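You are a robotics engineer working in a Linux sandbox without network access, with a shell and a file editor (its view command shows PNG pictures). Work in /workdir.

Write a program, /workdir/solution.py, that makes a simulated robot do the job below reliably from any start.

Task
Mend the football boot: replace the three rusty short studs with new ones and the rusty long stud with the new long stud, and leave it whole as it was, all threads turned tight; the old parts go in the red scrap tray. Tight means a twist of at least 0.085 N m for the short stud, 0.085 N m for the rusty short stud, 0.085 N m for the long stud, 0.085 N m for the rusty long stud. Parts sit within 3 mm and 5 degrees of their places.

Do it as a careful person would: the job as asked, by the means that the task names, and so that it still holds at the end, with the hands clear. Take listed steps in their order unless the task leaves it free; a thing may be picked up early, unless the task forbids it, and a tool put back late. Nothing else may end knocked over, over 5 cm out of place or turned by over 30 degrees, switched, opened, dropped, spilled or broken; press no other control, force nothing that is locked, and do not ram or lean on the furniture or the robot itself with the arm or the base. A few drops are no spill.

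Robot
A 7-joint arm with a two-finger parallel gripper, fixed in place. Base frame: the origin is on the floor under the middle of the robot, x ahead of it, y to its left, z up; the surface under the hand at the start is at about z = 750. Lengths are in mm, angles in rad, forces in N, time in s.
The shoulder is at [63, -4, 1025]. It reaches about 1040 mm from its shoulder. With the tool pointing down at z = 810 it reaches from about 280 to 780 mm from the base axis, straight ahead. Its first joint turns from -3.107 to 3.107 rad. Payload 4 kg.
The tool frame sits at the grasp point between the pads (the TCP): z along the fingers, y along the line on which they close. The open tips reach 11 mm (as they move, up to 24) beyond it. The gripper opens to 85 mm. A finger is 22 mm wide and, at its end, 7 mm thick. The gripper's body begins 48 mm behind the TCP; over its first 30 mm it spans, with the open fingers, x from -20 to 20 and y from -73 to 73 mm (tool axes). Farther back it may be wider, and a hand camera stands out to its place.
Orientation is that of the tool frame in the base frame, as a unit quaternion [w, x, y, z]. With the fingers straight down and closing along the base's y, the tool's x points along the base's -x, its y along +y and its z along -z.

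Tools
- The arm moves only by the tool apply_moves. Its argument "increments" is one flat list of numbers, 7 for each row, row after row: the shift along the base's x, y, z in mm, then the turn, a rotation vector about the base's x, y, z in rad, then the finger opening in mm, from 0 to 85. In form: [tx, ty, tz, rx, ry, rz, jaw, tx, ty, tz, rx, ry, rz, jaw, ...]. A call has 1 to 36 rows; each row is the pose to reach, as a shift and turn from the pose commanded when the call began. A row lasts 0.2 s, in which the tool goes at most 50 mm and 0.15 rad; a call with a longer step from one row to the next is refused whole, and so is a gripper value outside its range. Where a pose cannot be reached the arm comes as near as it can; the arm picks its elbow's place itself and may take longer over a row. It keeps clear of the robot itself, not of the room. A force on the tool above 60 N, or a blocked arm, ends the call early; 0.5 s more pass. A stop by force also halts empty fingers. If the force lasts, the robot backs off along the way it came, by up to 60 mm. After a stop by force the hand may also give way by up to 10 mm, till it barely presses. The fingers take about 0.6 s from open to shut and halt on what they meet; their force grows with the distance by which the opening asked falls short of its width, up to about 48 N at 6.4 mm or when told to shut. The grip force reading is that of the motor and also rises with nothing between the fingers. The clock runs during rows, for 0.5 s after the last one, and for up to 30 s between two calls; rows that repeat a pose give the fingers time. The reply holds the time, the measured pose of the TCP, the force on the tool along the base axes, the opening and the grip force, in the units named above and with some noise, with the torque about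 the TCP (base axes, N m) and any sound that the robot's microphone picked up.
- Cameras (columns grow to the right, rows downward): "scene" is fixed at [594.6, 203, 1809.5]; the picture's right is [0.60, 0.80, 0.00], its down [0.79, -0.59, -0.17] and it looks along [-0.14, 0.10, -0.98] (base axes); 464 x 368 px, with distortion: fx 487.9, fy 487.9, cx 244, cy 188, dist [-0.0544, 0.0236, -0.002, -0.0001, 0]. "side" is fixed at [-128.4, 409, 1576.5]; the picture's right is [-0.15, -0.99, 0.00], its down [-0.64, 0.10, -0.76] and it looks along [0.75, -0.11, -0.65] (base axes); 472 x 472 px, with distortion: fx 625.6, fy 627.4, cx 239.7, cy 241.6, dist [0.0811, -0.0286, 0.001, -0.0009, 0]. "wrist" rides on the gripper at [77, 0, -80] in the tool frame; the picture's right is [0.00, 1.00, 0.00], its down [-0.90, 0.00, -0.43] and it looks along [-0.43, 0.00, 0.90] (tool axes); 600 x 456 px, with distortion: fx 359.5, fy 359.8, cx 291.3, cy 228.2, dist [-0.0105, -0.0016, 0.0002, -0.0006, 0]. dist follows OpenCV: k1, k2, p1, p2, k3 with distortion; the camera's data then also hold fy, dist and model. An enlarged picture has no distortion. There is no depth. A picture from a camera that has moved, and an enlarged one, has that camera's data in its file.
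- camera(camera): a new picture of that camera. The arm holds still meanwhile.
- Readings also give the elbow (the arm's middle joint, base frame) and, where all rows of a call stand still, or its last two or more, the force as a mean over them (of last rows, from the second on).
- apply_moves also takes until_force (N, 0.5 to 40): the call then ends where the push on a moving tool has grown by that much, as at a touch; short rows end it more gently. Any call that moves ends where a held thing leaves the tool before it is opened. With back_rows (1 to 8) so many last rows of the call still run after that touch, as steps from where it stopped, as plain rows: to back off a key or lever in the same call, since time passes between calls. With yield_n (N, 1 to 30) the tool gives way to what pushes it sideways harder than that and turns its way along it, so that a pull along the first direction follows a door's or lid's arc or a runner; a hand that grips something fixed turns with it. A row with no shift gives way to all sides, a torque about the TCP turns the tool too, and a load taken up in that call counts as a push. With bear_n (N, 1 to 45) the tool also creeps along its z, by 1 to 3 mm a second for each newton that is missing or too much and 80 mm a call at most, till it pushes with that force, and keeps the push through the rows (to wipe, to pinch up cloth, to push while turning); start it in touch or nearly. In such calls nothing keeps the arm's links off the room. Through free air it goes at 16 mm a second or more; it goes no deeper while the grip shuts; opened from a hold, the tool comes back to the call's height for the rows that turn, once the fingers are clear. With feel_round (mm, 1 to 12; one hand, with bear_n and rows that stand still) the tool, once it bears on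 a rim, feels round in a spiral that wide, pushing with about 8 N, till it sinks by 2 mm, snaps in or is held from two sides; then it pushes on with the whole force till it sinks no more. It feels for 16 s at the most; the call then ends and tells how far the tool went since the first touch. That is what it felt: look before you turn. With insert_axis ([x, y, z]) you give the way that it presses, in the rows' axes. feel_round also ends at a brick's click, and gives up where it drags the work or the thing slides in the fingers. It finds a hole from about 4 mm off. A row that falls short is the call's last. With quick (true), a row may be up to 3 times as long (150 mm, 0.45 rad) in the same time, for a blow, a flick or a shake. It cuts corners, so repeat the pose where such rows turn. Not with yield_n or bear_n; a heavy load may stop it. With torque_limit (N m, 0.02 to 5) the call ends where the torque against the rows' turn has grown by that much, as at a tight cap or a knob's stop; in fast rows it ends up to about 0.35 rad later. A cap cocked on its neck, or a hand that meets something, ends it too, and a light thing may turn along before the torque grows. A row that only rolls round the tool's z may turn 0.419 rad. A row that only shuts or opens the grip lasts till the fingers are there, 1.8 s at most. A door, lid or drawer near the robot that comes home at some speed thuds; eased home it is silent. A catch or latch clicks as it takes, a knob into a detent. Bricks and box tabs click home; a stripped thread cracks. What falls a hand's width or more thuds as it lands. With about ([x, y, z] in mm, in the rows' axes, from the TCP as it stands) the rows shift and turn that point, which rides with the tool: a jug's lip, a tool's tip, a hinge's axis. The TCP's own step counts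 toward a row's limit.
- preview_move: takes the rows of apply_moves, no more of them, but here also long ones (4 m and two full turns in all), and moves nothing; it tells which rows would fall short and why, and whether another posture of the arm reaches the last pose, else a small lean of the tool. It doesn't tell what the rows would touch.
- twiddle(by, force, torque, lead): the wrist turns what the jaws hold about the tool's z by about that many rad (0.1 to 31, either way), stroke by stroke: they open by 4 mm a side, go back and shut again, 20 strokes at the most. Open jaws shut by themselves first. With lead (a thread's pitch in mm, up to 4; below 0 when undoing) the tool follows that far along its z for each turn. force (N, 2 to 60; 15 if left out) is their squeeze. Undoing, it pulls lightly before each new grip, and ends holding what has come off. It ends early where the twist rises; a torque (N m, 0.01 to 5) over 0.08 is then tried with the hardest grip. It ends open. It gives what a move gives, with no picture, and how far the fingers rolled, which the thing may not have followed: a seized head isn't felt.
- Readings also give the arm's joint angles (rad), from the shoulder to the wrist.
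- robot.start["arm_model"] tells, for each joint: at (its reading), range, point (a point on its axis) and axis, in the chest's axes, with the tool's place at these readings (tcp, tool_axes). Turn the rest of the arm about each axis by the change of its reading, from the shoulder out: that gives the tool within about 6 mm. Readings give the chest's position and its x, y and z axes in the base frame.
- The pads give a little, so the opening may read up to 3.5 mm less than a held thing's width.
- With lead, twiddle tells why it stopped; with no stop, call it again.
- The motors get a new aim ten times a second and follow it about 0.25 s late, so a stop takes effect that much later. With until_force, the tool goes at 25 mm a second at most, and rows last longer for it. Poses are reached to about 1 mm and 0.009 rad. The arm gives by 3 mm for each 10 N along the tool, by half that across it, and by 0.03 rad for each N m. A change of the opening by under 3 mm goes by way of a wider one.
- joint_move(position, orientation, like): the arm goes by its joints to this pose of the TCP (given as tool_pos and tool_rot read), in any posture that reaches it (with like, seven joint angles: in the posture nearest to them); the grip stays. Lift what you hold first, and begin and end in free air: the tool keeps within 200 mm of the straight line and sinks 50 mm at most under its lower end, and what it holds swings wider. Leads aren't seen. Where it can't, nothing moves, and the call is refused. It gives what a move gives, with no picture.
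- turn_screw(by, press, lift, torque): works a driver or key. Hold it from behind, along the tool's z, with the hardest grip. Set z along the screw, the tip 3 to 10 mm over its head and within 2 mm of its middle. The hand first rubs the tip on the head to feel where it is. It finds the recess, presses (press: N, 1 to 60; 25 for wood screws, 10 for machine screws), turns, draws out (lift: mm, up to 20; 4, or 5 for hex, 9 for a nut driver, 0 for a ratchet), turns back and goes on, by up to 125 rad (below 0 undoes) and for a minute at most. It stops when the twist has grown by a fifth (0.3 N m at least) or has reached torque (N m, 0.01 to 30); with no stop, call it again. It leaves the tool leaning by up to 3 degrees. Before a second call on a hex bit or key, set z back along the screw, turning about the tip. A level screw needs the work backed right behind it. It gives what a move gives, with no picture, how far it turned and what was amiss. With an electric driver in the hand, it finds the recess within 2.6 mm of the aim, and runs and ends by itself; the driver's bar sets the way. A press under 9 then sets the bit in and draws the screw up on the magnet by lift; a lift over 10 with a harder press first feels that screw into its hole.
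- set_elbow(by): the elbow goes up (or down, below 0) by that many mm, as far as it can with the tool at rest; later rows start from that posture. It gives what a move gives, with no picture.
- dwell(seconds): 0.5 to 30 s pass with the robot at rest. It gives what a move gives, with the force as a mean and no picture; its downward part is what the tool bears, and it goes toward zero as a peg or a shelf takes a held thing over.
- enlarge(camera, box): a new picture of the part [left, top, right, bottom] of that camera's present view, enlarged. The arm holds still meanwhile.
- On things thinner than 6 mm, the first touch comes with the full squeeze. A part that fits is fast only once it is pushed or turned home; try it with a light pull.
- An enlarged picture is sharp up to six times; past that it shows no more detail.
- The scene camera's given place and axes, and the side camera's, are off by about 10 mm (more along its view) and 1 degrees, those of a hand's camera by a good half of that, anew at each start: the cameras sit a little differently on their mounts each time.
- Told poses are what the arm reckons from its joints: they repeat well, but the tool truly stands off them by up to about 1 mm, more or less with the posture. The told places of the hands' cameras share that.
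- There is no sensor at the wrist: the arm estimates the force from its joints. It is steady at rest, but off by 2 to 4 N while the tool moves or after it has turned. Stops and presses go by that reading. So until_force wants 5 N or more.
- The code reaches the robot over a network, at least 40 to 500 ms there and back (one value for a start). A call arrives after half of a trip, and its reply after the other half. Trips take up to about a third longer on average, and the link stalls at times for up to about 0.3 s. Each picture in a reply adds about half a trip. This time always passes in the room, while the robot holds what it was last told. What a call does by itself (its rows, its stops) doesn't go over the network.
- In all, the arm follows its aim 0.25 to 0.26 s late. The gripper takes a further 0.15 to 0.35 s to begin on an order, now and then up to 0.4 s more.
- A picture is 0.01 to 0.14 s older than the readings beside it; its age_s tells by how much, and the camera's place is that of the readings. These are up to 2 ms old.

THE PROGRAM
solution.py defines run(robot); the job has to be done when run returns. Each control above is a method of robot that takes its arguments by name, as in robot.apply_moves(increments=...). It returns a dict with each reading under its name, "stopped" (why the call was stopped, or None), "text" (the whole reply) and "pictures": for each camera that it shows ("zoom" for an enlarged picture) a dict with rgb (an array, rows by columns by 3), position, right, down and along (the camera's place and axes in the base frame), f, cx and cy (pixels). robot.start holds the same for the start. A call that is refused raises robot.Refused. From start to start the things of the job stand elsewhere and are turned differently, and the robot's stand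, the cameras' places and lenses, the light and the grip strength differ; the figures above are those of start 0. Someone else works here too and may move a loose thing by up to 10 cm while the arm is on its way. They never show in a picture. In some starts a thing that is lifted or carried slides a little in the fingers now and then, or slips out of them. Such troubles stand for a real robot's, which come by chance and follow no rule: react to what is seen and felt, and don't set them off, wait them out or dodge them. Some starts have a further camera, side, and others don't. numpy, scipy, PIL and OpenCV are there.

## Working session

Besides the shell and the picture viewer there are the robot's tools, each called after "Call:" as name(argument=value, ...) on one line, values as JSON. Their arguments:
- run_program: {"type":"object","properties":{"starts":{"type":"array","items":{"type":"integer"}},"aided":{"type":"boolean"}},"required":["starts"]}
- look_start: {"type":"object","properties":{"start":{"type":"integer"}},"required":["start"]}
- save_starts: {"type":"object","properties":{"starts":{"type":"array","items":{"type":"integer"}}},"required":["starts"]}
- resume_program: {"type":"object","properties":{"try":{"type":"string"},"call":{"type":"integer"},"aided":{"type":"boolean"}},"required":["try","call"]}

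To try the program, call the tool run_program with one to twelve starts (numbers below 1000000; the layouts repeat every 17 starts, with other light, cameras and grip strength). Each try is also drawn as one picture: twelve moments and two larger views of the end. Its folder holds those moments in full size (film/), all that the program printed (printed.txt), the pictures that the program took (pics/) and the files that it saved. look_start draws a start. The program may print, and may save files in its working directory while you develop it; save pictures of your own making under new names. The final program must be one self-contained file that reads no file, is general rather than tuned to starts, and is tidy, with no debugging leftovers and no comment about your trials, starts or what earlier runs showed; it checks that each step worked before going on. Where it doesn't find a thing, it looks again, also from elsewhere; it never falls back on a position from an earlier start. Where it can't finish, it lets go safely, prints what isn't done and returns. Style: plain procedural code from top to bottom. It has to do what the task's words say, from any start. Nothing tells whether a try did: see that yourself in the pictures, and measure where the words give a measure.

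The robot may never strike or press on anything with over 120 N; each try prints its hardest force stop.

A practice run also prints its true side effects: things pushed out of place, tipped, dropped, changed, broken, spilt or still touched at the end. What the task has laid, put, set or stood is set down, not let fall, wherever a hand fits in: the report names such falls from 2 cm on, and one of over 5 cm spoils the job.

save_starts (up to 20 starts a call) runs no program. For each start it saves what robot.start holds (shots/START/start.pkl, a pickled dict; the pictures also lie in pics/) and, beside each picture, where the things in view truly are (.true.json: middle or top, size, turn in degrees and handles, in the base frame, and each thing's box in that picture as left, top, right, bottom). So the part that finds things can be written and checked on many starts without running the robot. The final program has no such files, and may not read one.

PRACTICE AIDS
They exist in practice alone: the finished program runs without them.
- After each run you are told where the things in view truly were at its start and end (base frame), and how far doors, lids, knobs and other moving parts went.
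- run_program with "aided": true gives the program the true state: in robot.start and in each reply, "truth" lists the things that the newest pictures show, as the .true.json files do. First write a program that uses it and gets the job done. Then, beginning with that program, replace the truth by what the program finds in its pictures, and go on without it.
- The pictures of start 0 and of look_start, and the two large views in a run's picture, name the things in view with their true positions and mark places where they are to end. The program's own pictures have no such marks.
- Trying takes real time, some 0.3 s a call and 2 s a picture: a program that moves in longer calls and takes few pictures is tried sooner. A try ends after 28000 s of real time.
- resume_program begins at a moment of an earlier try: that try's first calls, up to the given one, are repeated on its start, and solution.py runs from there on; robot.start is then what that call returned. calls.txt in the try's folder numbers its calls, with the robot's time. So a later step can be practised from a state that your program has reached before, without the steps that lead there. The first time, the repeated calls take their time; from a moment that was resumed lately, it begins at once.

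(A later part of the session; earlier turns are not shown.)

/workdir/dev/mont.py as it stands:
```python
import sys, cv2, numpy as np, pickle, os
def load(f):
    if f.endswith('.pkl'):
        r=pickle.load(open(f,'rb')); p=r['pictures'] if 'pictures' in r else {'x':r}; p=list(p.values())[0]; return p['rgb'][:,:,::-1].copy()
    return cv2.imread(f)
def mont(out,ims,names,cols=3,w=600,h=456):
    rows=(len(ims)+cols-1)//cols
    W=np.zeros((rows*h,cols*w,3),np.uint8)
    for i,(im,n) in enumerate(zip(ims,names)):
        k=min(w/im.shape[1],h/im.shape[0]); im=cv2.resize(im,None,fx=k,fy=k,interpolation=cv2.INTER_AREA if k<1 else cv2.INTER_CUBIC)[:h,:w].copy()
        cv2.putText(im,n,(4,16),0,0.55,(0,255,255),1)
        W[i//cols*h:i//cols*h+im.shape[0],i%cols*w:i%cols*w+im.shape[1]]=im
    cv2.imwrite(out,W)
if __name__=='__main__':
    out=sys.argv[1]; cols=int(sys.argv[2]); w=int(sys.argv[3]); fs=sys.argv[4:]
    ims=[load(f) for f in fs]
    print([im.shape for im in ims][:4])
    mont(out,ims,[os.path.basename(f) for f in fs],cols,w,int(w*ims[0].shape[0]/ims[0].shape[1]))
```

View /workdir/my/m.png

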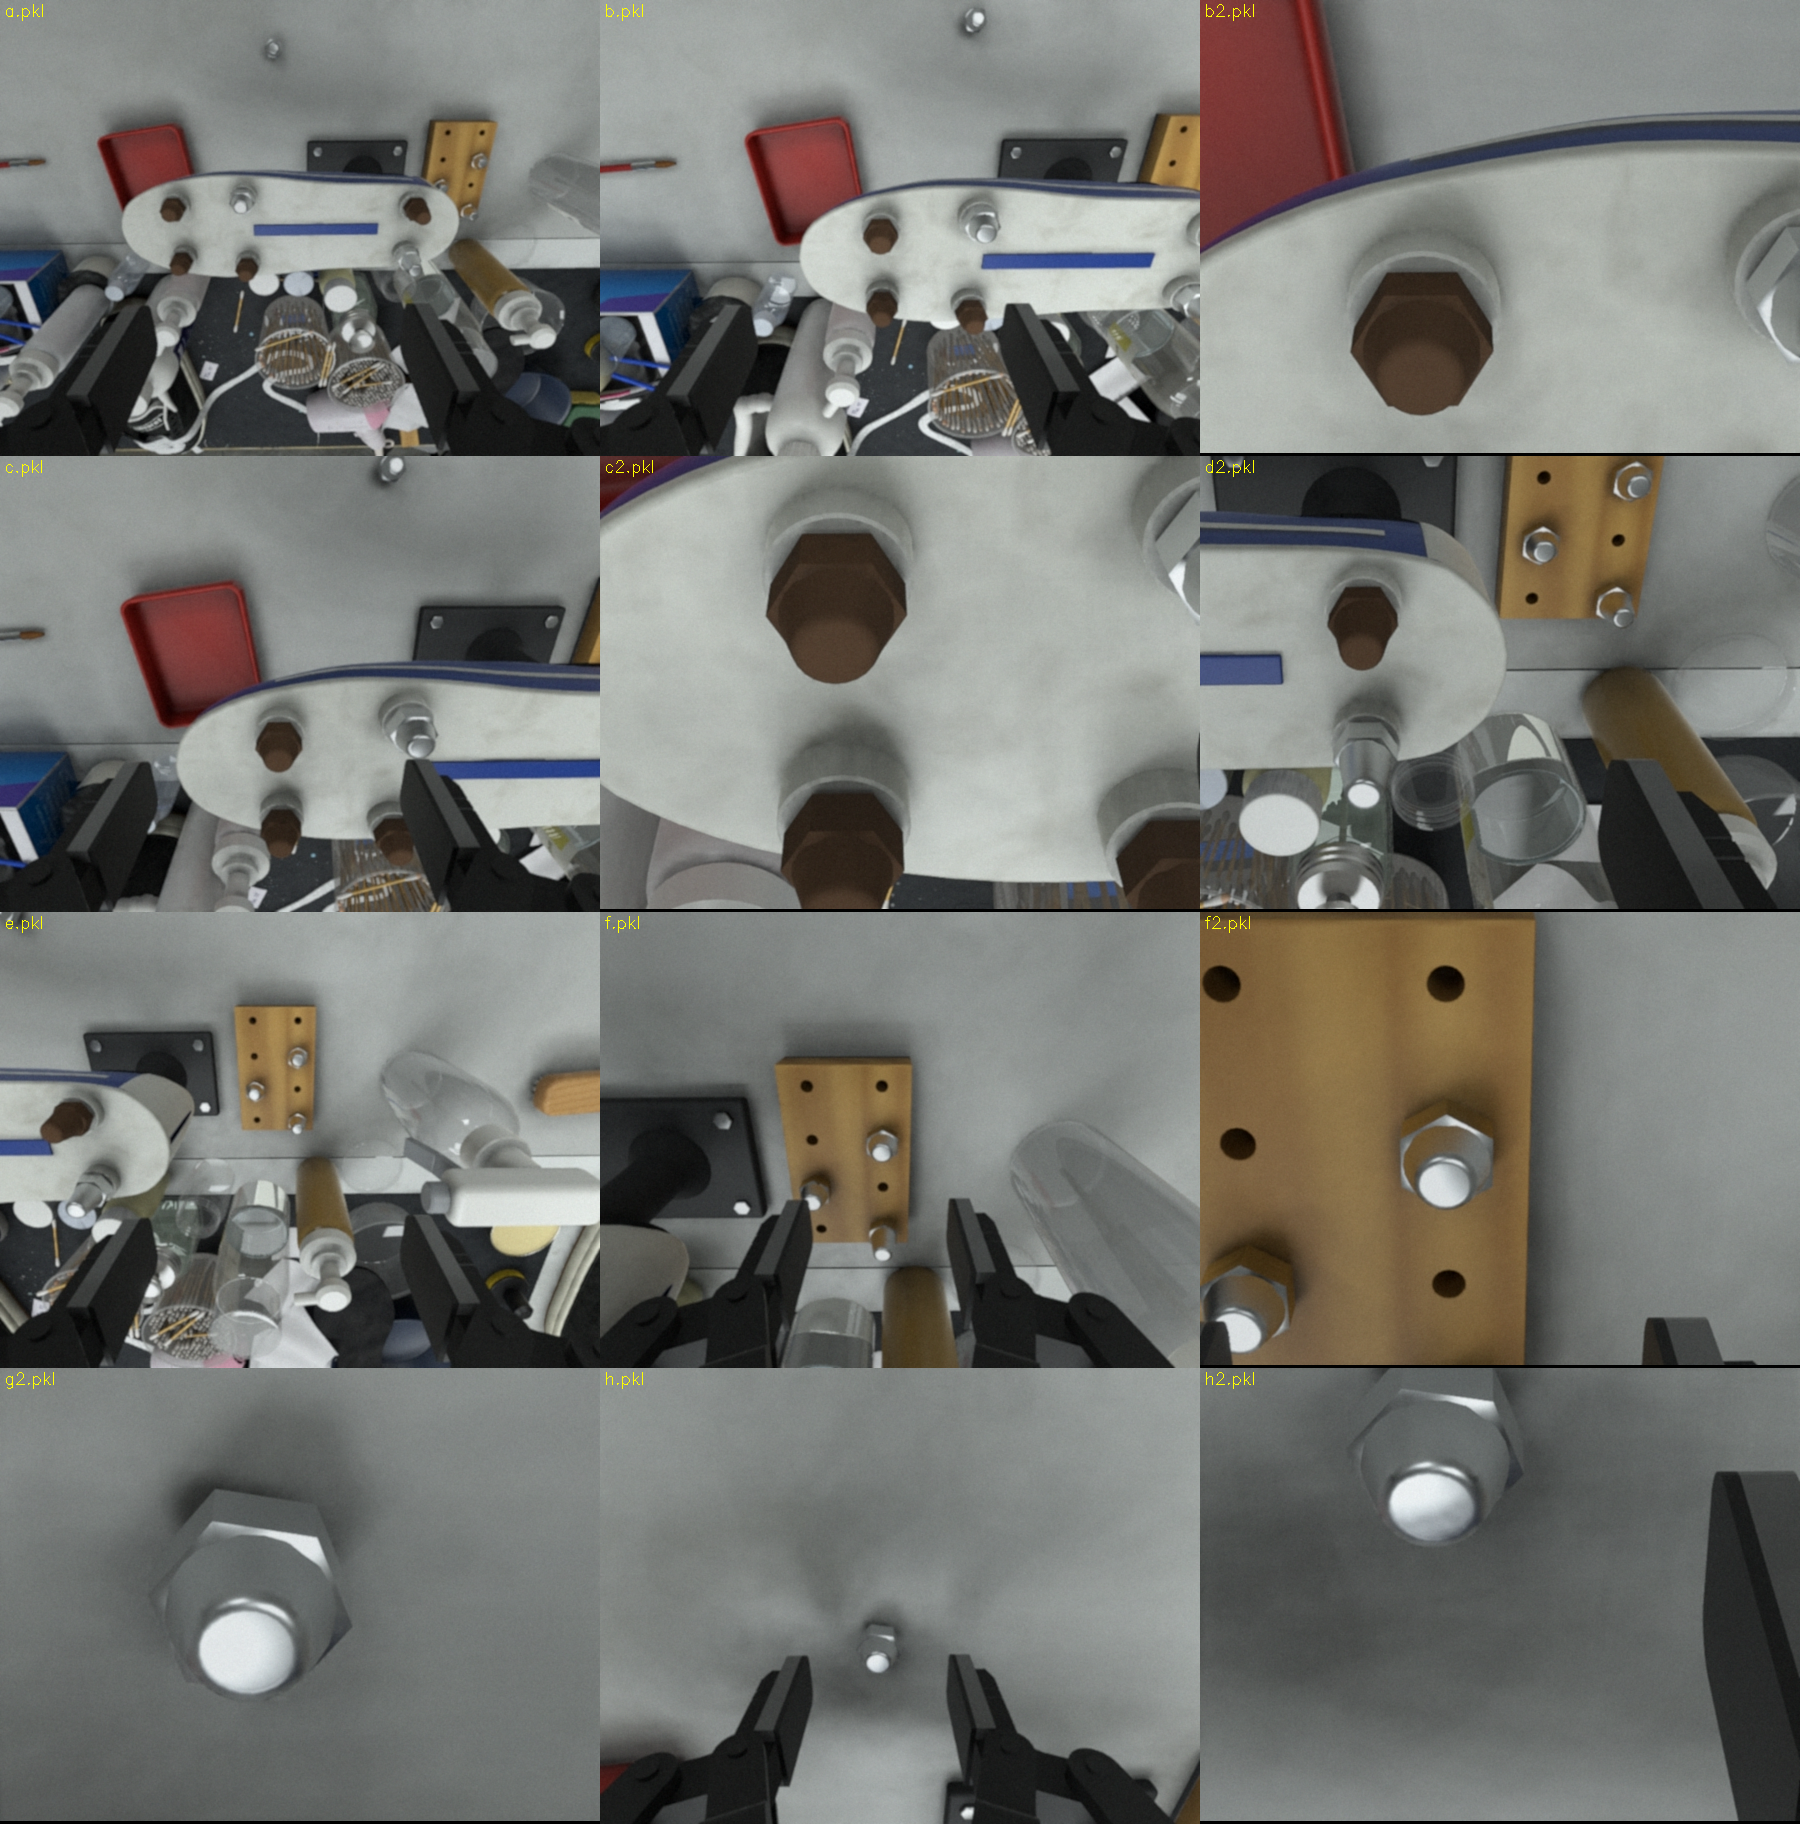

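```bash
cd /workdir; cat > dev/base.py <<'E'
import numpy as np, cv2, pickle
from scipy.spatial.transform import Rotation as Rot

def qR(q): return Rot.from_quat([q[1],q[2],q[3],q[0]]).as_matrix()
def Rq(R):
    q=Rot.from_matrix(R).as_quat(); return [float(q[3]),float(q[0]),float(q[1]),float(q[2])]
def Rz(a): return Rot.from_rotvec([0,0,a]).as_matrix()
def down(h,pitch=0.0): return Rz(h)@Rot.from_rotvec([0,pitch,0]).as_matrix()@np.diag([1.,-1,-1])
def wrap(a): return (a+np.pi)%(2*np.pi)-np.pi
D=np.radians
class S: pass
def init(robot):
    S.robot=robot; S.r=robot.start; S.p=np.array(S.r['tool_pos'],float); S.R=qR(S.r['tool_rot']); S.jaw=85. if S.r['grasp_force']<3 else 0.; S.n=0
    if S.jaw: S.jaw=min(85.,S.r['width'])
def show(tag,r):
    print(tag,'|',' ; '.join(l for l in r['text'].split('\n') if not l.startswith(('chest','elbow','pictures','joints allow','truth'))),flush=True)
def sync(r):
    S.r=r; S.p=np.array(r['tool_pos'],float); S.R=qR(r['tool_rot'])
def move(p=None,R=None,jaw=None,step=40,astep=0.14,hold=1,tag='move',**kw):
    p=S.p if p is None else np.array(p,float); R=S.R if R is None else R; jaw=S.jaw if jaw is None else jaw
    d=p-S.p; rv=Rot.from_matrix(R@S.R.T).as_rotvec()
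    n=max(1,int(np.ceil(max(np.linalg.norm(d)/step,np.linalg.norm(rv)/astep))))
    rows=[list(d*k/n)+list(rv*k/n)+[jaw] for k in range(1,n+1)]
    rows+= [rows[-1]]*hold
    r=S.robot.apply_moves(increments=[float(v) for row in rows for v in row],**kw)
    S.jaw=jaw; S.r=r
    if r['stopped']: sync(r)
    else: S.p=p; S.R=R
    show(tag,r)
    return r
def heading(): return np.arctan2(S.R[1,0],S.R[0,0])
def go(p,h,jaw=None,**kw):
    p=np.array(p,float)
    j7=S.r['joint angles'][6]; h0=heading(); az0=np.arctan2(S.p[1],S.p[0]); az=np.arctan2(p[1],p[0])
    rel0=j7+wrap(h0-az0-j7); dh=(wrap(h-az)+az)-(rel0+az0)
    n=int(abs(dh)//2.5)+1; p0=S.p.copy()
    for k in range(1,n+1): r=move(p0+(p-p0)*k/n,down(h0+dh*k/n),jaw,**kw)
    return r
def keep(name,r):
    pickle.dump(r,open(name+'.pkl','wb'))
def pic(name,box=None,cam='wrist'):
    r=S.robot.camera(camera=cam) if box is None else S.robot.enlarge(camera=cam,box=[int(b) for b in box])
    keep(name,r); return r
def proj(c,P):
    d=np.array(P,float)-c['position']; z=d@c['along']; return np.array([c['cx']+c['f']*(d@c['right'])/z,c['cy']+c['f']*(d@c['down'])/z])
def zoom(name,P,w=100,cam='wrist'):
    if cam=='wrist':
        c=dict(position=S.p+S.R@[77,0,-80],right=S.R@[0,1,0],down=S.R@[-.9025,0,-.4308],along=S.R@[-.4308,0,.9025],f=359.5,cx=291.3,cy=228.2); W,H=600,456
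    else:
        c=S.cams[cam]; H,W=c['rgb'].shape[:2]
    u=proj(c,P); h=w*H/W
    x=np.clip(u[0]-w/2,0,W-w); y=np.clip(u[1]-h/2,0,H-h)
    return pic(name,[x,y,x+w,y+h],cam)
def near(r,p,rad=40):
    for t in r.get('truth',[]):
        if 'stud' in t['name'] and np.linalg.norm(np.array(t['centre'])-p)<rad: print('    truth',t['name'],t['centre'],t['yaw'],t['tilt'],t['foot_top_z'])
def tw(**kw):
    r=S.robot.twiddle(**kw); show('twiddle %s'%kw,r); sync(r); S.jaw=r['width'] if r['grasp_force']<3 else 0; return r
E
cat > dev/e2.py <<'E'
def run(robot):
    init(robot); S.cams=robot.start['pictures']
    go([430,0,950],D(90),jaw=16)
    zoom('s1',[430,0,1050],160,'side'); zoom('s2',[430,0,1050],200,'scene')
    go([430,0,950],D(0)); zoom('s3',[430,0,1050],160,'side')
    go([430,0,950],D(-90)); zoom('s4',[430,0,1050],160,'side')
    go([430,0,790],D(-90))
    move([430,0,765],step=1.5,until_force=6)
    show('dwell',robot.dwell(seconds=1))
    move([430,0,1000])
    go([555,-88,1000],D(-90),jaw=28)
    move([555,-88,938]); zoom('a',[555,-88,918],150)
    move(jaw=12,hold=4); r=zoom('b',[555,-88,918],150); near(r,[555,-88,918])
    r=tw(by=-3.0,force=30,lead=-1.0); r=zoom('c',[555,-88,918],150); near(r,[555,-88,918])
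    r=tw(by=-12.0,force=30,lead=-1.0); r=zoom('d',[555,-88,918],150); near(r,[555,-88,918])
    r=tw(by=-30.0,force=30,lead=-1.0); r=zoom('e',[555,-88,918],150); near(r,[555,-88,918])
E
cat dev/base.py dev/e2.py > solution.py
```

```text
(no output)
```

Call:
run_program(starts=[2], aided=true)

```text
start 2: the program ran to its end; ended at 203 s after 23 calls; force stops 0; side effects: none; picture: runs/004_start2/film.png
truly, at the start (base frame, mm): short stud middle [513.0, 152.0, 761.0], turned 89.0 degrees; short stud middle [559.0, 233.0, 775.0], turned -90.0 degrees; short stud middle [549.0, -36.0, 918.0], turned 0.0 degrees; short stud middle [589.0, 195.0, 775.0], turned -90.0 degrees; long stud middle [619.0, 233.0, 778.0], turned -90.0 degrees; long stud middle [599.0, 94.0, 922.0], turned 0.0 degrees; rusty short stud middle [555.0, -88.0, 918.0], turned 0.0 degrees; rusty short stud middle [601.0, -88.0, 918.0], turned 0.0 degrees; rusty short stud middle [607.0, -36.0, 918.0], turned 0.0 degrees; rusty long stud middle [556.0, 94.0, 922.0], turned 0.0 degrees; scrap tray top [582.0, -205.0, 754.0], turned -90.0 degrees
truly, at the end (base frame, mm): short stud middle [513.0, 152.0, 761.0], turned 89.0 degrees; short stud middle [559.0, 233.0, 775.0], turned -90.0 degrees; short stud middle [549.0, -36.0, 918.0], turned 0.0 degrees; short stud middle [589.0, 195.0, 775.0], turned -90.0 degrees; long stud middle [619.0, 233.0, 778.0], turned -90.0 degrees; long stud middle [599.0, 94.0, 922.0], turned 0.0 degrees; rusty short stud middle [555.0, -88.0, 922.0], turned -82.0 degrees; rusty short stud middle [601.0, -88.0, 918.0], turned 0.0 degrees; rusty short stud middle [607.0, -36.0, 918.0], turned 0.0 degrees; rusty long stud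 middle [556.0, 94.0, 922.0], turned 0.0 degrees; scrap tray top [582.0, -205.0, 754.0], turned -90.0 degrees; conditioner bottle pump middle [690.0, -119.0, 897.0], slid to -0.0 (shut 0.0, open 11.0); conditioner bottle middle [688.0, -118.0, 813.0], turned 110.0 degrees; lid middle [687.0, -31.0, 811.0], turned 90.0 degrees; lid middle [746.0, -153.0, 921.0], turned 78.0 degrees; lid middle [689.0, 9.0, 811.0], turned 90.0 degrees
truly, parts that move: conditioner bottle pump slides from 0 (shut) to 11 (open) mm: -0 at the start, -0 to -0 on the way, -0 at the end; white foam cleaner bottle pump slides from 0 (shut) to 11 (open) mm: -0 at the start, -0 to -0 on the way, -0 at the end; water mister trigger turns from 0 (shut) to 22 (open) degrees: -0 at the start, -0 to -0 on the way, -0 at the end
[0.213, 0.618, 0.305, 2.119, -0.415, 0.459, -1.155]
move | t: 26.4 ; tool_pos: [429.1, 0.3, 1000.4] ; tool_rot: [-0.003, 0.708, -0.707, -0.001] ; wrist_force: [0.1, -0.6, 0.1] ; torque: [-0.04, -0.01, -0.05] ; width: 15.6 ; grasp_force: 0.0 ; joint angles: [0.415, 0.201, 0.511, 1.81, -0.112, 1.154, -1.438]
move | t: 28.2 ; tool_pos: [554.8, -87.9, 999.8] ; tool_rot: [0.001, 0.708, -0.707, 0.0] ; wrist_force: [-0.4, 0.4, -0.3] ; torque: [-0.05, 0.09, 0.01] ; width: 27.6 ; grasp_force: 0.0 ; joint angles: [0.136, 0.524, 0.522, 1.363, -0.257, 1.325, -1.18]
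move | t: 29.6 ; tool_pos: [554.5, -87.6, 938.0] ; tool_rot: [0.001, 0.708, -0.707, 0.0] ; wrist_force: [0.4, -0.7, 0.5] ; torque: [-0.21, -0.02, -0.06] ; width: 27.6 ; grasp_force: 0.1 ; joint angles: [0.131, 0.576, 0.501, 1.485, -0.286, 1.155, -1.152]
move | t: 32.1 ; tool_pos: [555.0, -87.4, 937.9] ; tool_rot: [0.001, 0.708, -0.707, 0.001] ; wrist_force: [2.0, -0.8, 0.2] ; mean force: [1.4, -0.96, 0.14] ; torque: [-0.13, -0.12, -0.08] ; width: 16.0 ; grasp_force: 18.6 ; joint angles: [0.131, 0.576, 0.501, 1.485, -0.286, 1.154, -1.152]
    truth rusty short stud [555.0, -88.0, 918.0] 0.0 0 [907.0, 929.0]
twiddle {'by': -3.0, 'force': 30, 'lead': -1.0} | t: 52.8 ; tool_pos: [555.2, -88.6, 938.3] ; tool_rot: [0.0, 0.759, 0.651, 0.001] ; wrist_force: [-0.7, -1.8, 0.5] ; mean force: [-0.44, -1.91, 0.6] ; torque: [0.16, 0.03, -0.19] ; width: 24.8 ; grasp_force: 0.1 ; joint angles: [-0.337, 0.565, -0.255, 1.463, 0.148, 1.131, 1.477] ; fingers rolled: -3.002 ; strokes: 3
    truth rusty short stud [555.0, -88.0, 918.0] 171.0 0 [907.0, 929.0]
twiddle {'by': -12.0, 'force': 30, 'lead': -1.0} | t: 126.3 ; tool_pos: [555.2, -88.0, 940.2] ; tool_rot: [0.0, 0.911, 0.412, 0.002] ; wrist_force: [-0.5, -0.3, -0.4] ; mean force: [-0.44, -0.35, -0.35] ; torque: [-0.11, -0.19, -0.1] ; width: 24.8 ; grasp_force: 0.1 ; joint angles: [-0.342, 0.564, -0.265, 1.463, 0.152, 1.131, 0.902] ; fingers rolled: -12.008 ; strokes: 6
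    truth rusty short stud [555.0, -88.0, 920.0] 139.0 0 [909.0, 931.0]
twiddle {'by': -30.0, 'force': 30, 'lead': -1.0} | t: 202.2 ; tool_pos: [554.6, -88.0, 942.4] ; tool_rot: [-0.007, -0.072, 0.997, 0.002] ; wrist_force: [2.6, 3.8, 1.3] ; mean force: [2.58, 3.69, 1.27] ; torque: [-0.6, 0.45, -0.16] ; width: 24.8 ; grasp_force: 0.1 ; joint angles: [-0.653, 0.712, -0.86, 1.424, 0.541, 1.269, 3.033] ; fingers rolled: -15.01 ; strokes: 6
    truth rusty short stud [555.0, -88.0, 922.0] -82.0 0 [911.0, 933.0]
```

```bash
cd /workdir; cd runs/004_start2; head -14 printed.txt | cut -c1-330; python3 ../../dev/mont.py ../../my/m.png 3 600 s1.pkl s2.pkl s3.pkl s4.pkl a.pkl b.pkl c.pkl d.pkl e.pkl
```

```text
move | t: 4.3 ; tool_pos: [363.5, -114.4, 1070.9] ; tool_rot: [-0.001, 0.924, -0.382, -0.002] ; wrist_force: [-3.3, -3.4, -2.2] ; torque: [0.49, -0.55, -0.1] ; width: 15.6 ; grasp_force: 0.0 ; joint angles: [-0.119, 0.037, 0.258, 1.744, -0.012, 1.367, -0.403]
move | t: 8.7 ; tool_pos: [429.5, -0.3, 950.3] ; tool_rot: [0.0, 0.708, 0.707, -0.001] ; wrist_force: [-3.6, -2.8, -2.1] ; torque: [0.26, -0.73, 0.06] ; width: 15.6 ; grasp_force: 0.2 ; joint angles: [-0.082, 0.26, -0.099, 1.89, 0.033, 0.993, 1.538]
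move | t: 12.9 ; tool_pos: [429.8, -0.0, 950.2] ; tool_rot: [0.0, 1.0, -0.001, 0.0] ; wrist_force: [-4.3, -4.0, -2.2] ; torque: [0.5, -0.81, 0.08] ; width: 15.6 ; grasp_force: 0.1 ; joint angles: [0.131, 0.255, 0.168, 1.899, -0.051, 0.993, 0.056]
move | t: 16.7 ; tool_pos: [429.9, -0.3, 950.4] ; tool_rot: [0.003, -0.707, 0.707, 0.001] ; wrist_force: [-4.4, -3.4, -1.7] ; torque: [0.39, -0.69, 0.11] ; width: 15.6 ; grasp_force: 0.0 ; joint angles: [0.382, 0.265, 0.489, 1.909, -0.154, 1.0, -1.396]
move | t: 18.9 ; tool_pos: [429.5, -0.8, 790.3] ; tool_rot: [0.002, -0.707, 0.707, 0.001] ; wrist_force: [-3.5, -3.0, -2.3] ; torque: [0.42, -0.64, 0.06] ; width: 15.6 ; grasp_force: 0.0 ; joint angles: [0.234, 0.579, 0.335, 2.112, -0.389, 0.506, -1.178]
move | t: 22.4 ; tool_pos: [430.3, -0.7, 774.5] ; tool_rot: [0.002, -0.707, 0.707, 0.001] ; wrist_force: [-0.5, 0.0, 0.7] ; torque: [-0.11, -0.09, 0.02] ; width: 15.6 ; grasp_force: 0.1 ; joint angles: [0.213, 0.618, 0.305, 2.119, -0.414, 0.461, -1.157] ; stopped in row 14: the force on the tool changed by as much as was asked; 
dwell | t: 24.1 ; tool_pos: [430.3, -0.6, 774.5] ; tool_rot: [0.002, -0.707, 0.707, 0.001] ; wrist_force: [-0.6, 0.1, -0.1] ; mean force: [-0.59, 0.02, -0.06] ; torque: [-0.11, -0.07, 0.03] ; width: 15.6 ; grasp_force: 0.2 ; joint angles: [0.213, 0.618, 0.305, 2.119, -0.415, 0.459, -1.155]
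move | t: 26.4 ; tool_pos: [429.1, 0.3, 1000.4] ; tool_rot: [-0.003, 0.708, -0.707, -0.001] ; wrist_force: [0.1, -0.6, 0.1] ; torque: [-0.04, -0.01, -0.05] ; width: 15.6 ; grasp_force: 0.0 ; joint angles: [0.415, 0.201, 0.511, 1.81, -0.112, 1.154, -1.438]
move | t: 28.2 ; tool_pos: [554.8, -87.9, 999.8] ; tool_rot: [0.001, 0.708, -0.707, 0.0] ; wrist_force: [-0.4, 0.4, -0.3] ; torque: [-0.05, 0.09, 0.01] ; width: 27.6 ; grasp_force: 0.0 ; joint angles: [0.136, 0.524, 0.522, 1.363, -0.257, 1.325, -1.18]
move | t: 29.6 ; tool_pos: [554.5, -87.6, 938.0] ; tool_rot: [0.001, 0.708, -0.707, 0.0] ; wrist_force: [0.4, -0.7, 0.5] ; torque: [-0.21, -0.02, -0.06] ; width: 27.6 ; grasp_force: 0.1 ; joint angles: [0.131, 0.576, 0.501, 1.485, -0.286, 1.155, -1.152]
move | t: 32.1 ; tool_pos: [555.0, -87.4, 937.9] ; tool_rot: [0.001, 0.708, -0.707, 0.001] ; wrist_force: [2.0, -0.8, 0.2] ; mean force: [1.4, -0.96, 0.14] ; torque: [-0.13, -0.12, -0.08] ; width: 16.0 ; grasp_force: 18.6 ; joint angles: [0.131, 0.576, 0.501, 1.485, -0.286, 1.154, -1.152]
    truth rusty short stud [555.0, -88.0, 918.0] 0.0 0 [907.0, 929.0]
twiddle {'by': -3.0, 'force': 30, 'lead': -1.0} | t: 52.8 ; tool_pos: [555.2, -88.6, 938.3] ; tool_rot: [0.0, 0.759, 0.651, 0.001] ; wrist_force: [-0.7, -1.8, 0.5] ; mean force: [-0.44, -1.91, 0.6] ; torque: [0.16, 0.03, -0.19] ; width: 24.8 ; grasp_force: 0.1 ; joint angles: [-0.337, 0.565, -0.255, 1.463, 0.148, 1.131, 1.477] ;
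    truth rusty short stud [555.0, -88.0, 918.0] 171.0 0 [907.0, 929.0]
[(472, 472, 3), (374, 464, 3), (472, 472, 3), (472, 472, 3)]
```

View /workdir/my/m.png

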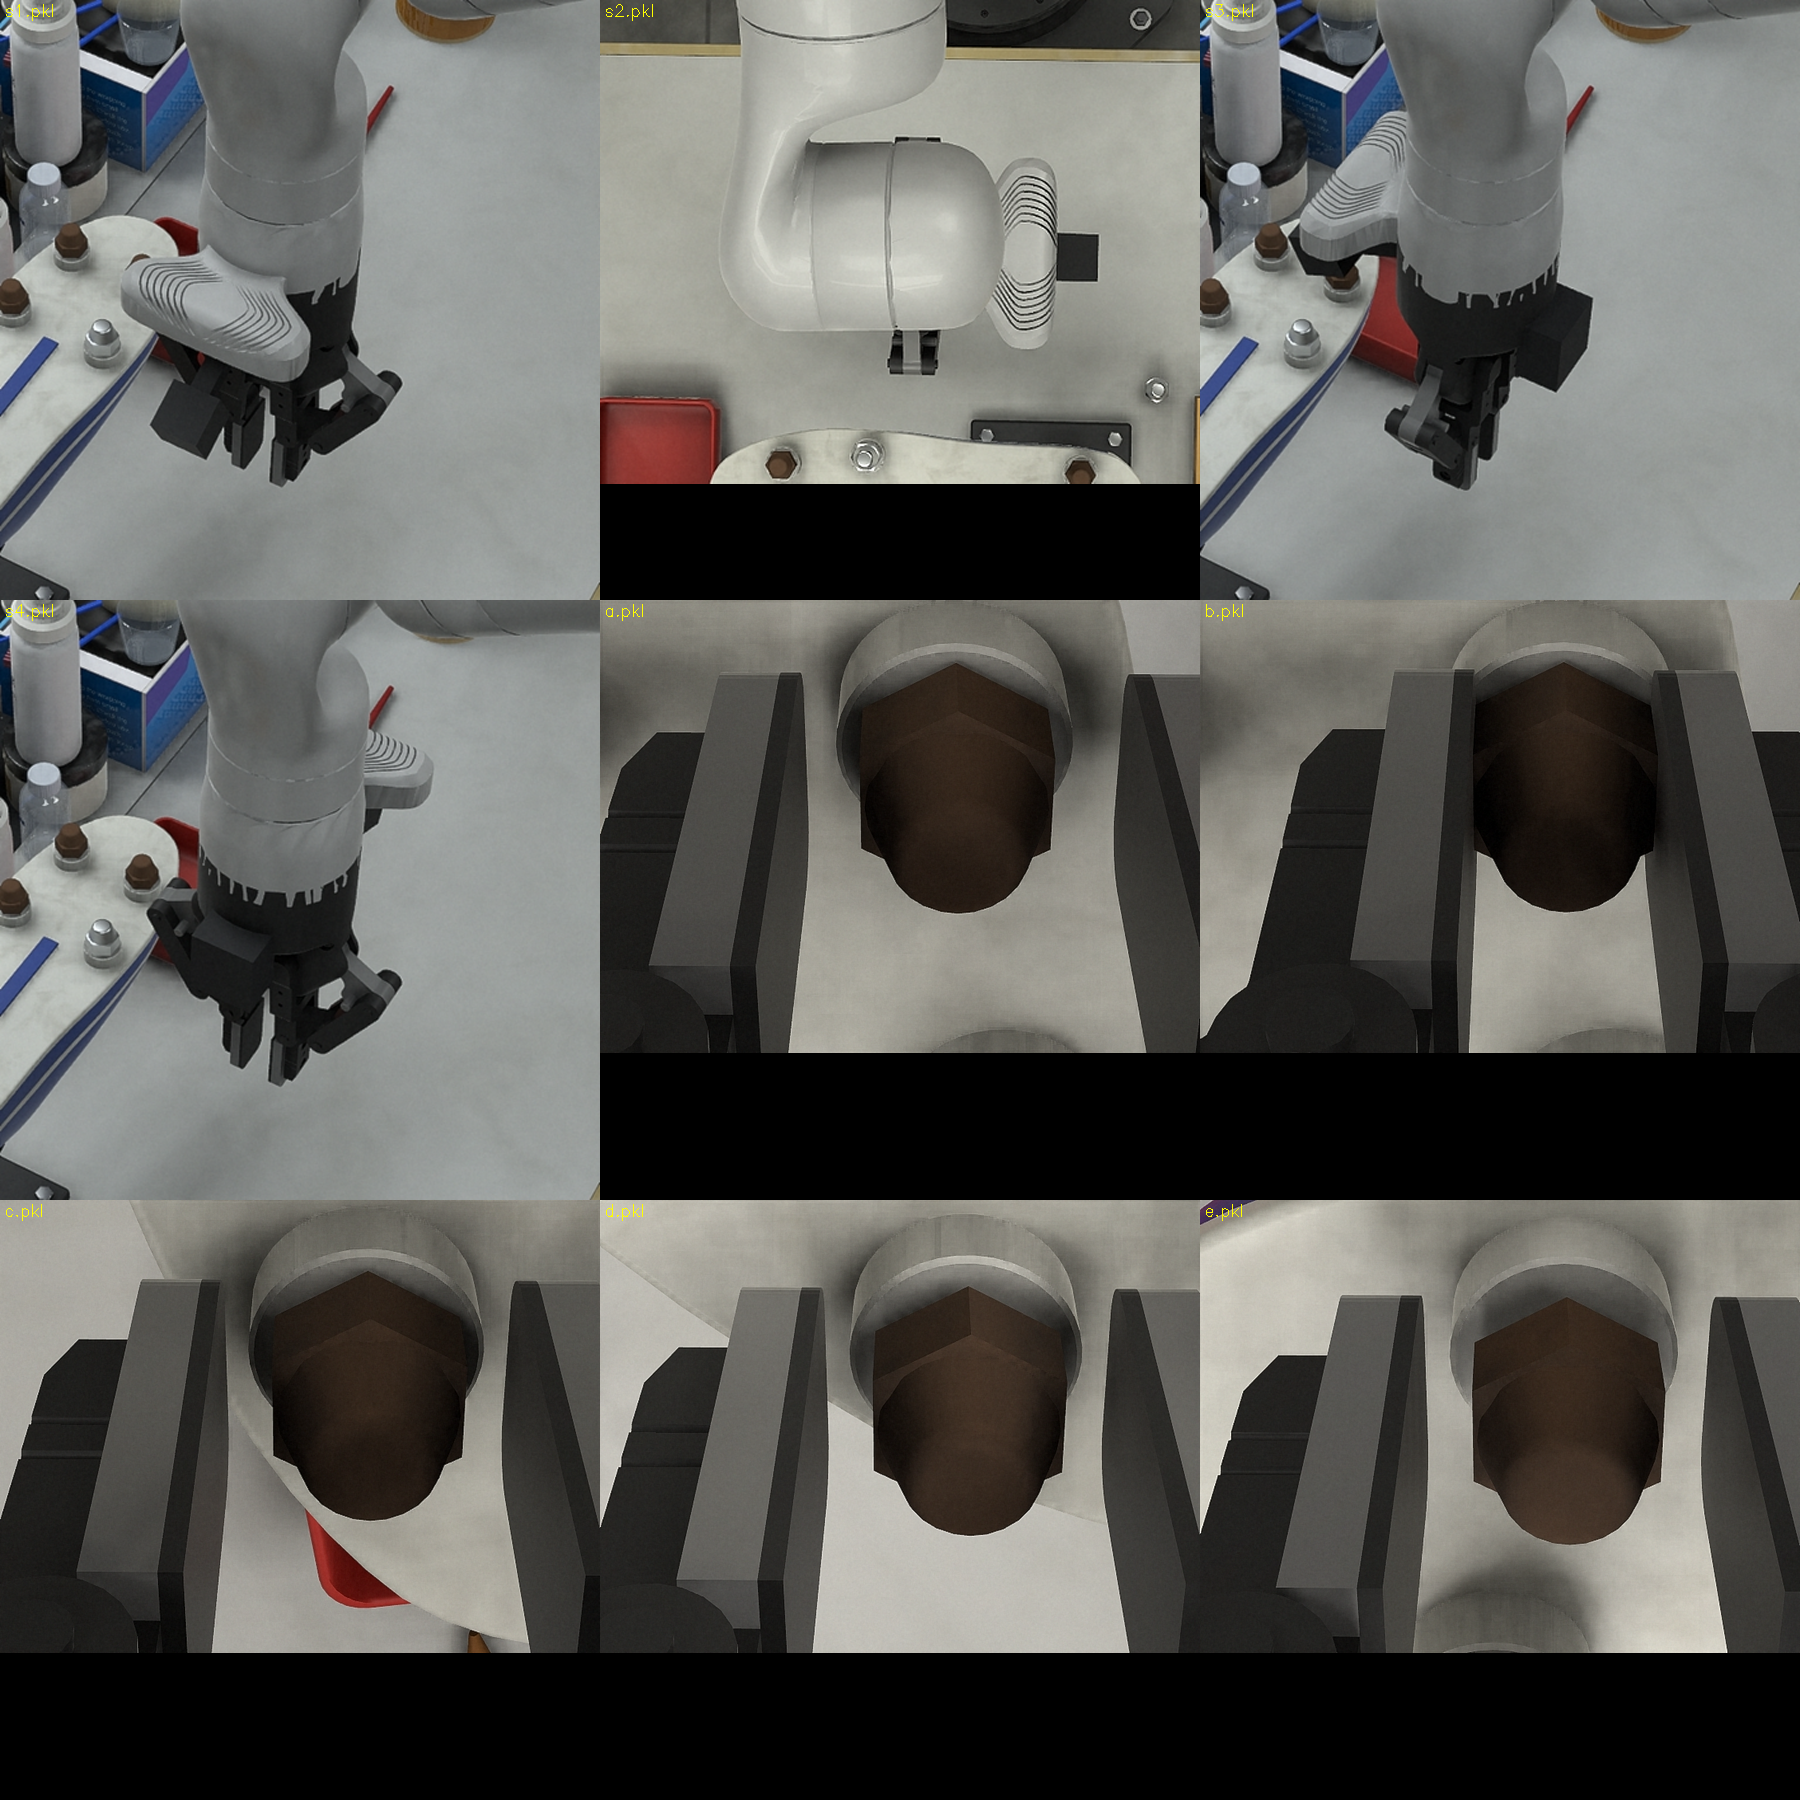

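```bash
cd /workdir; cat runs/004_start2/calls.txt | tail -8; cat > dev/e3.py <<'E'
def run(robot):
    init(robot)
    P=np.array([555,-88,922.])
    def rows_turn(a,dz,jaw,st=0.4):
        n=int(np.ceil(abs(a)/st))
        return n
    # own strokes
    h=heading()
    p=np.array([555,-88,942.0])
    def turn(a,dz,jaw,st,tag):
        # incremental rotation vectors beyond pi
        n=int(np.ceil(abs(a)/st)); d=p+[0,0,dz]-S.p
        rows=[list(d*k/n)+[0,0,a*k/n,jaw] for k in range(1,n+1)]
        r=robot.apply_moves(increments=[float(v) for row in rows for v in row]); show(tag,r)
        S.p=S.p+d; S.R=Rz(a)@S.R; S.r=r; S.jaw=jaw
        if r['stopped']: sync(r)
        return r
    move(p,down(h),jaw=26)
    for k,st in enumerate([0.2,0.3,0.4]):
        turn(-D(300),0,26,st,'back')
        move(jaw=11,hold=0,tag='shut')
        r=turn(D(300),0.67,11,st,'undo'); p[2]+=0.67
        r=zoom('a%d'%k,P,150); near(r,P)
        move(p+[0,0,1.5],hold=3,tag='pull')
        move(p)
        move(jaw=26,hold=0,tag='open')
    r=tw(by=-15.0,force=30,lead=-0.8); r=zoom('e',P,150); near(r,P)
E
cat dev/base.py dev/e3.py > solution.py
```

```text
16 32.1 s apply_moves
17 32.4 s enlarge
18 52.8 s twiddle
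19 53.1 s enlarge
20 126.3 s twiddle
21 126.6 s enlarge
22 202.2 s twiddle
23 202.5 s enlarge
```

Call:
resume_program(try="runs/004_start2", call=23, aided=true)

```text
start 2: the program ran to its end; ended at 275 s after 24 calls; force stops 0; side effects: rusty stud is still touched; picture: runs/005_start2/film.png
truly, at the start (base frame, mm): short stud middle [513.0, 152.0, 761.0], turned 89.0 degrees; short stud middle [559.0, 233.0, 775.0], turned -90.0 degrees; short stud middle [549.0, -36.0, 918.0], turned 0.0 degrees; short stud middle [589.0, 195.0, 775.0], turned -90.0 degrees; long stud middle [619.0, 233.0, 778.0], turned -90.0 degrees; long stud middle [599.0, 94.0, 922.0], turned 0.0 degrees; rusty short stud middle [555.0, -88.0, 918.0], turned 0.0 degrees; rusty short stud middle [601.0, -88.0, 918.0], turned 0.0 degrees; rusty short stud middle [607.0, -36.0, 918.0], turned 0.0 degrees; rusty long stud middle [556.0, 94.0, 922.0], turned 0.0 degrees; scrap tray top [582.0, -205.0, 754.0], turned -90.0 degrees
truly, at the end (base frame, mm): short stud middle [513.0, 152.0, 761.0], turned 89.0 degrees; short stud middle [559.0, 233.0, 775.0], turned -90.0 degrees; short stud middle [549.0, -36.0, 918.0], turned 0.0 degrees; short stud middle [589.0, 195.0, 775.0], turned -90.0 degrees; long stud middle [619.0, 233.0, 778.0], turned -90.0 degrees; long stud middle [599.0, 94.0, 922.0], turned 0.0 degrees; rusty short stud middle [555.0, -87.0, 929.0], turned -71.0 degrees; rusty short stud middle [601.0, -88.0, 918.0], turned 0.0 degrees; rusty short stud middle [607.0, -36.0, 918.0], turned 0.0 degrees; rusty long stud middle [556.0, 94.0, 922.0], turned 0.0 degrees; scrap tray top [582.0, -205.0, 754.0], turned -90.0 degrees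; conditioner bottle pump middle [690.0, -119.0, 897.0], slid to -0.0 (shut 0.0, open 11.0); conditioner bottle middle [688.0, -118.0, 813.0], turned 110.0 degrees; lid middle [687.0, -31.0, 811.0], turned 90.0 degrees; lid middle [746.0, -153.0, 921.0], turned 78.0 degrees; lid middle [689.0, 9.0, 811.0], turned 90.0 degrees
truly, parts that move: conditioner bottle pump slides from 0 (shut) to 11 (open) mm: -0 at the start, -0 to -0 on the way, -0 at the end; white foam cleaner bottle pump slides from 0 (shut) to 11 (open) mm: -0 at the start, -0 to -0 on the way, -0 at the end; water mister trigger turns from 0 (shut) to 22 (open) degrees: -0 at the start, -0 to -0 on the way, -0 at the end
1.595, 1.429, 1.108, 1.658, 2.641]
open | t: 239.1 ; tool_pos: [555.3, -87.4, 943.8] ; tool_rot: [-0.001, -0.072, 0.997, -0.001] ; wrist_force: [3.5, 3.9, 2.8] ; mean force: [3.45, 3.87, 2.79] ; torque: [-0.75, 0.45, -0.15] ; width: 26.0 ; grasp_force: 0.1 ; joint angles: [-0.81, 1.101, -1.595, 1.429, 1.108, 1.658, 2.641]
back | t: 244.1 ; tool_pos: [555.6, -87.0, 944.3] ; tool_rot: [0.002, -0.559, 0.829, -0.002] ; wrist_force: [-0.5, 0.5, -0.1] ; torque: [-0.37, -0.16, -0.09] ; width: 26.0 ; grasp_force: 0.1 ; joint angles: [0.508, 0.867, 1.363, 1.494, -0.853, 1.459, -1.084]
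shut | t: 245.5 ; tool_pos: [555.4, -87.4, 943.8] ; tool_rot: [0.002, -0.561, 0.828, -0.001] ; wrist_force: [-0.2, 0.2, 0.1] ; mean force: [-0.24, 0.35, 0.15] ; torque: [-0.34, -0.17, -0.07] ; width: 16.0 ; grasp_force: 25.7 ; joint angles: [0.504, 0.867, 1.36, 1.492, -0.852, 1.459, -1.08]
undo | t: 250.6 ; tool_pos: [555.2, -87.6, 944.6] ; tool_rot: [0.0, -0.074, 0.997, -0.002] ; wrist_force: [3.4, 3.5, 1.1] ; torque: [-0.74, 0.6, -0.22] ; width: 16.0 ; grasp_force: 25.5 ; joint angles: [-0.81, 1.121, -1.628, 1.433, 1.133, 1.682, 2.63]
    truth rusty short stud [555.0, -88.0, 924.0] 99.0 0 [913.0, 935.0]
pull | t: 252.6 ; tool_pos: [555.3, -88.3, 945.4] ; tool_rot: [-0.001, -0.072, 0.997, -0.002] ; wrist_force: [2.6, 3.7, 0.7] ; mean force: [2.41, 3.54, 0.71] ; torque: [-0.73, 0.54, -0.2] ; width: 16.0 ; grasp_force: 25.6 ; joint angles: [-0.808, 1.119, -1.625, 1.428, 1.131, 1.686, 2.63]
move | t: 253.7 ; tool_pos: [555.0, -88.1, 944.3] ; tool_rot: [-0.001, -0.072, 0.997, -0.002] ; wrist_force: [2.4, 3.3, 0.6] ; torque: [-0.59, 0.47, -0.11] ; width: 16.0 ; grasp_force: 25.0 ; joint angles: [-0.808, 1.121, -1.625, 1.431, 1.131, 1.684, 2.628]
open | t: 255.1 ; tool_pos: [555.1, -88.1, 944.4] ; tool_rot: [-0.001, -0.072, 0.997, -0.002] ; wrist_force: [2.5, 3.2, 0.5] ; mean force: [2.4, 3.18, 0.43] ; torque: [-0.56, 0.47, -0.17] ; width: 26.0 ; grasp_force: 0.1 ; joint angles: [-0.808, 1.121, -1.625, 1.429, 1.131, 1.684, 2.628]
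twiddle {'by': -15.0, 'force': 30, 'lead': -0.8} | t: 274.3 ; tool_pos: [555.4, -87.5, 949.9] ; tool_rot: [-0.001, -0.159, 0.987, -0.001] ; wrist_force: [2.3, 4.6, 0.5] ; torque: [-0.72, 0.34, -0.21] ; width: 16.0 ; grasp_force: 51.4 ; joint angles: [-0.81, 1.021, -1.494, 1.421, 1.019, 1.587, 2.869] ; fingers rolled: -3.316 ; strokes: 2 ; stopped: it has come off its thread and is still held
    truth rusty short stud [555.0, -88.0, 929.0] -71.0 0 [918.0, 940.0]
```

```bash
cd /workdir; ls runs; cat runs/005*/printed.txt | cut -c1-420
```

```text
002_start11
003_start0
004_start2
005_start2
move | t: 204.3 ; tool_pos: [555.2, -87.7, 942.4] ; tool_rot: [-0.002, -0.072, 0.997, 0.002] ; wrist_force: [2.3, 3.7, 1.7] ; torque: [-0.69, 0.26, -0.3] ; width: 25.6 ; grasp_force: 0.1 ; joint angles: [-0.668, 0.714, -0.887, 1.436, 0.56, 1.258, 3.016]
back | t: 210.5 ; tool_pos: [555.5, -87.5, 941.9] ; tool_rot: [0.002, -0.563, 0.827, 0.0] ; wrist_force: [0.1, 0.0, -0.1] ; torque: [-0.17, 0.05, -0.09] ; width: 25.6 ; grasp_force: 0.0 ; joint angles: [0.086, 0.562, 0.428, 1.478, -0.246, 1.154, -1.562]
shut | t: 211.8 ; tool_pos: [555.4, -87.3, 941.5] ; tool_rot: [0.002, -0.561, 0.827, 0.0] ; wrist_force: [0.4, 2.1, -0.8] ; mean force: [0.37, 0.57, -0.68] ; torque: [-0.14, 0.14, 0.03] ; width: 16.0 ; grasp_force: 25.3 ; joint angles: [0.084, 0.562, 0.428, 1.478, -0.248, 1.154, -1.562]
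undo | t: 218.1 ; tool_pos: [555.8, -87.9, 942.2] ; tool_rot: [0.001, -0.076, 0.997, 0.0] ; wrist_force: [6.0, 2.7, 1.1] ; torque: [-1.06, 0.3, -0.21] ; width: 16.0 ; grasp_force: 25.7 ; joint angles: [-0.686, 0.73, -0.929, 1.44, 0.593, 1.267, 2.997]
    truth rusty short stud [555.0, -88.0, 923.0] -141.0 0 [912.0, 934.0]
pull | t: 220.1 ; tool_pos: [555.8, -87.9, 942.3] ; tool_rot: [0.002, -0.076, 0.997, 0.0] ; wrist_force: [6.2, 3.3, -0.5] ; mean force: [6.3, 3.4, -0.79] ; torque: [-1.04, 0.34, -0.14] ; width: 16.0 ; grasp_force: 26.3 ; joint angles: [-0.7, 0.742, -0.965, 1.44, 0.62, 1.278, 2.978]
move | t: 221.2 ; tool_pos: [555.8, -87.9, 942.2] ; tool_rot: [0.002, -0.076, 0.997, 0.0] ; wrist_force: [6.0, 3.1, 1.3] ; torque: [-1.01, 0.36, -0.17] ; width: 16.0 ; grasp_force: 25.1 ; joint angles: [-0.7, 0.742, -0.963, 1.44, 0.62, 1.278, 2.978]
open | t: 222.6 ; tool_pos: [555.0, -87.6, 942.9] ; tool_rot: [-0.002, -0.074, 0.997, 0.0] ; wrist_force: [3.3, 3.7, 0.9] ; mean force: [4.19, 3.6, -0.04] ; torque: [-0.7, 0.33, -0.16] ; width: 26.0 ; grasp_force: 0.1 ; joint angles: [-0.696, 0.744, -0.962, 1.436, 0.616, 1.285, 2.974]
back | t: 228.0 ; tool_pos: [554.8, -87.9, 943.4] ; tool_rot: [0.002, -0.561, 0.828, 0.0] ; wrist_force: [-0.3, 0.9, -0.4] ; torque: [-0.24, -0.03, 0.08] ; width: 26.0 ; grasp_force: 0.2 ; joint angles: [0.368, 0.679, 0.958, 1.489, -0.571, 1.269, -1.297]
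shut | t: 229.4 ; tool_pos: [555.0, -88.0, 942.8] ; tool_rot: [0.001, -0.562, 0.827, 0.0] ; wrist_force: [-0.1, 0.8, -0.1] ; mean force: [-0.15, 0.83, -0.09] ; torque: [-0.25, -0.01, 0.12] ; width: 16.0 ; grasp_force: 25.6 ; joint angles: [0.367, 0.681, 0.955, 1.487, -0.571, 1.271, -1.293]
undo | t: 234.6 ; tool_pos: [555.8, -87.5, 943.4] ; tool_rot: [-0.001, -0.074, 0.997, -0.001] ; wrist_force: [3.3, 3.1, 2.9] ; torque: [-0.52, 0.62, -0.15] ; width: 16.0 ; grasp_force: 25.4 ; joint angles: [-0.81, 1.103, -1.597, 1.429, 1.11, 1.66, 2.642]
    truth rusty short stud [555.0, -87.0, 923.0] 159.0 0 [912.0, 934.0]
pull | t: 236.5 ; tool_pos: [555.5, -87.5, 945.0] ; tool_rot: [-0.001, -0.072, 0.997, -0.001] ; wrist_force: [3.3, 3.7, 2.3] ; mean force: [3.5, 3.61, 2.2] ; torque: [-0.69, 0.48, -0.05] ; width: 16.0 ; grasp_force: 25.9 ; joint angles: [-0.81, 1.1, -1.595, 1.428, 1.108, 1.66, 2.642]
move | t: 237.7 ; tool_pos: [555.3, -87.5, 943.8] ; tool_rot: [-0.001, -0.072, 0.997, -0.001] ; wrist_force: [3.4, 3.9, 2.8] ; torque: [-0.71, 0.42, -0.15] ; width: 16.0 ; grasp_force: 25.1 ; joint angles: [-0.81, 1.101, -1.595, 1.429, 1.108, 1.658, 2.641]
open | t: 239.1 ; tool_pos: [555.3, -87.4, 943.8] ; tool_rot: [-0.001, -0.072, 0.997, -0.001] ; wrist_force: [3.5, 3.9, 2.8] ; mean force: [3.45, 3.87, 2.79] ; torque: [-0.75, 0.45, -0.15] ; width: 26.0 ; grasp_force: 0.1 ; joint angles: [-0.81, 1.101, -1.595, 1.429, 1.108, 1.658, 2.641]
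back | t: 244.1 ; tool_pos: [555.6, -87.0, 944.3] ; tool_rot: [0.002, -0.559, 0.829, -0.002] ; wrist_force: [-0.5, 0.5, -0.1] ; torque: [-0.37, -0.16, -0.09] ; width: 26.0 ; grasp_force: 0.1 ; joint angles: [0.508, 0.867, 1.363, 1.494, -0.853, 1.459, -1.084]
shut | t: 245.5 ; tool_pos: [555.4, -87.4, 943.8] ; tool_rot: [0.002, -0.561, 0.828, -0.001] ; wrist_force: [-0.2, 0.2, 0.1] ; mean force: [-0.24, 0.35, 0.15] ; torque: [-0.34, -0.17, -0.07] ; width: 16.0 ; grasp_force: 25.7 ; joint angles: [0.504, 0.867, 1.36, 1.492, -0.852, 1.459, -1.08]
undo | t: 250.6 ; tool_pos: [555.2, -87.6, 944.6] ; tool_rot: [0.0, -0.074, 0.997, -0.002] ; wrist_force: [3.4, 3.5, 1.1] ; torque: [-0.74, 0.6, -0.22] ; width: 16.0 ; grasp_force: 25.5 ; joint angles: [-0.81, 1.121, -1.628, 1.433, 1.133, 1.682, 2.63]
    truth rusty short stud [555.0, -88.0, 924.0] 99.0 0 [913.0, 935.0]
pull | t: 252.6 ; tool_pos: [555.3, -88.3, 945.4] ; tool_rot: [-0.001, -0.072, 0.997, -0.002] ; wrist_force: [2.6, 3.7, 0.7] ; mean force: [2.41, 3.54, 0.71] ; torque: [-0.73, 0.54, -0.2] ; width: 16.0 ; grasp_force: 25.6 ; joint angles: [-0.808, 1.119, -1.625, 1.428, 1.131, 1.686, 2.63]
move | t: 253.7 ; tool_pos: [555.0, -88.1, 944.3] ; tool_rot: [-0.001, -0.072, 0.997, -0.002] ; wrist_force: [2.4, 3.3, 0.6] ; torque: [-0.59, 0.47, -0.11] ; width: 16.0 ; grasp_force: 25.0 ; joint angles: [-0.808, 1.121, -1.625, 1.431, 1.131, 1.684, 2.628]
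open | t: 255.1 ; tool_pos: [555.1, -88.1, 944.4] ; tool_rot: [-0.001, -0.072, 0.997, -0.002] ; wrist_force: [2.5, 3.2, 0.5] ; mean force: [2.4, 3.18, 0.43] ; torque: [-0.56, 0.47, -0.17] ; width: 26.0 ; grasp_force: 0.1 ; joint angles: [-0.808, 1.121, -1.625, 1.429, 1.131, 1.684, 2.628]
twiddle {'by': -15.0, 'force': 30, 'lead': -0.8} | t: 274.3 ; tool_pos: [555.4, -87.5, 949.9] ; tool_rot: [-0.001, -0.159, 0.987, -0.001] ; wrist_force: [2.3, 4.6, 0.5] ; torque: [-0.72, 0.34, -0.21] ; width: 16.0 ; grasp_force: 51.4 ; joint angles: [-0.81, 1.021, -1.494, 1.421, 1.019, 1.587, 2.869] ; fingers rolled: -3.316 ; strokes: 2 ; stopped: it has come off its thread and is still held
    truth rusty short stud [555.0, -88.0, 929.0] -71.0 0 [918.0, 940.0]
```

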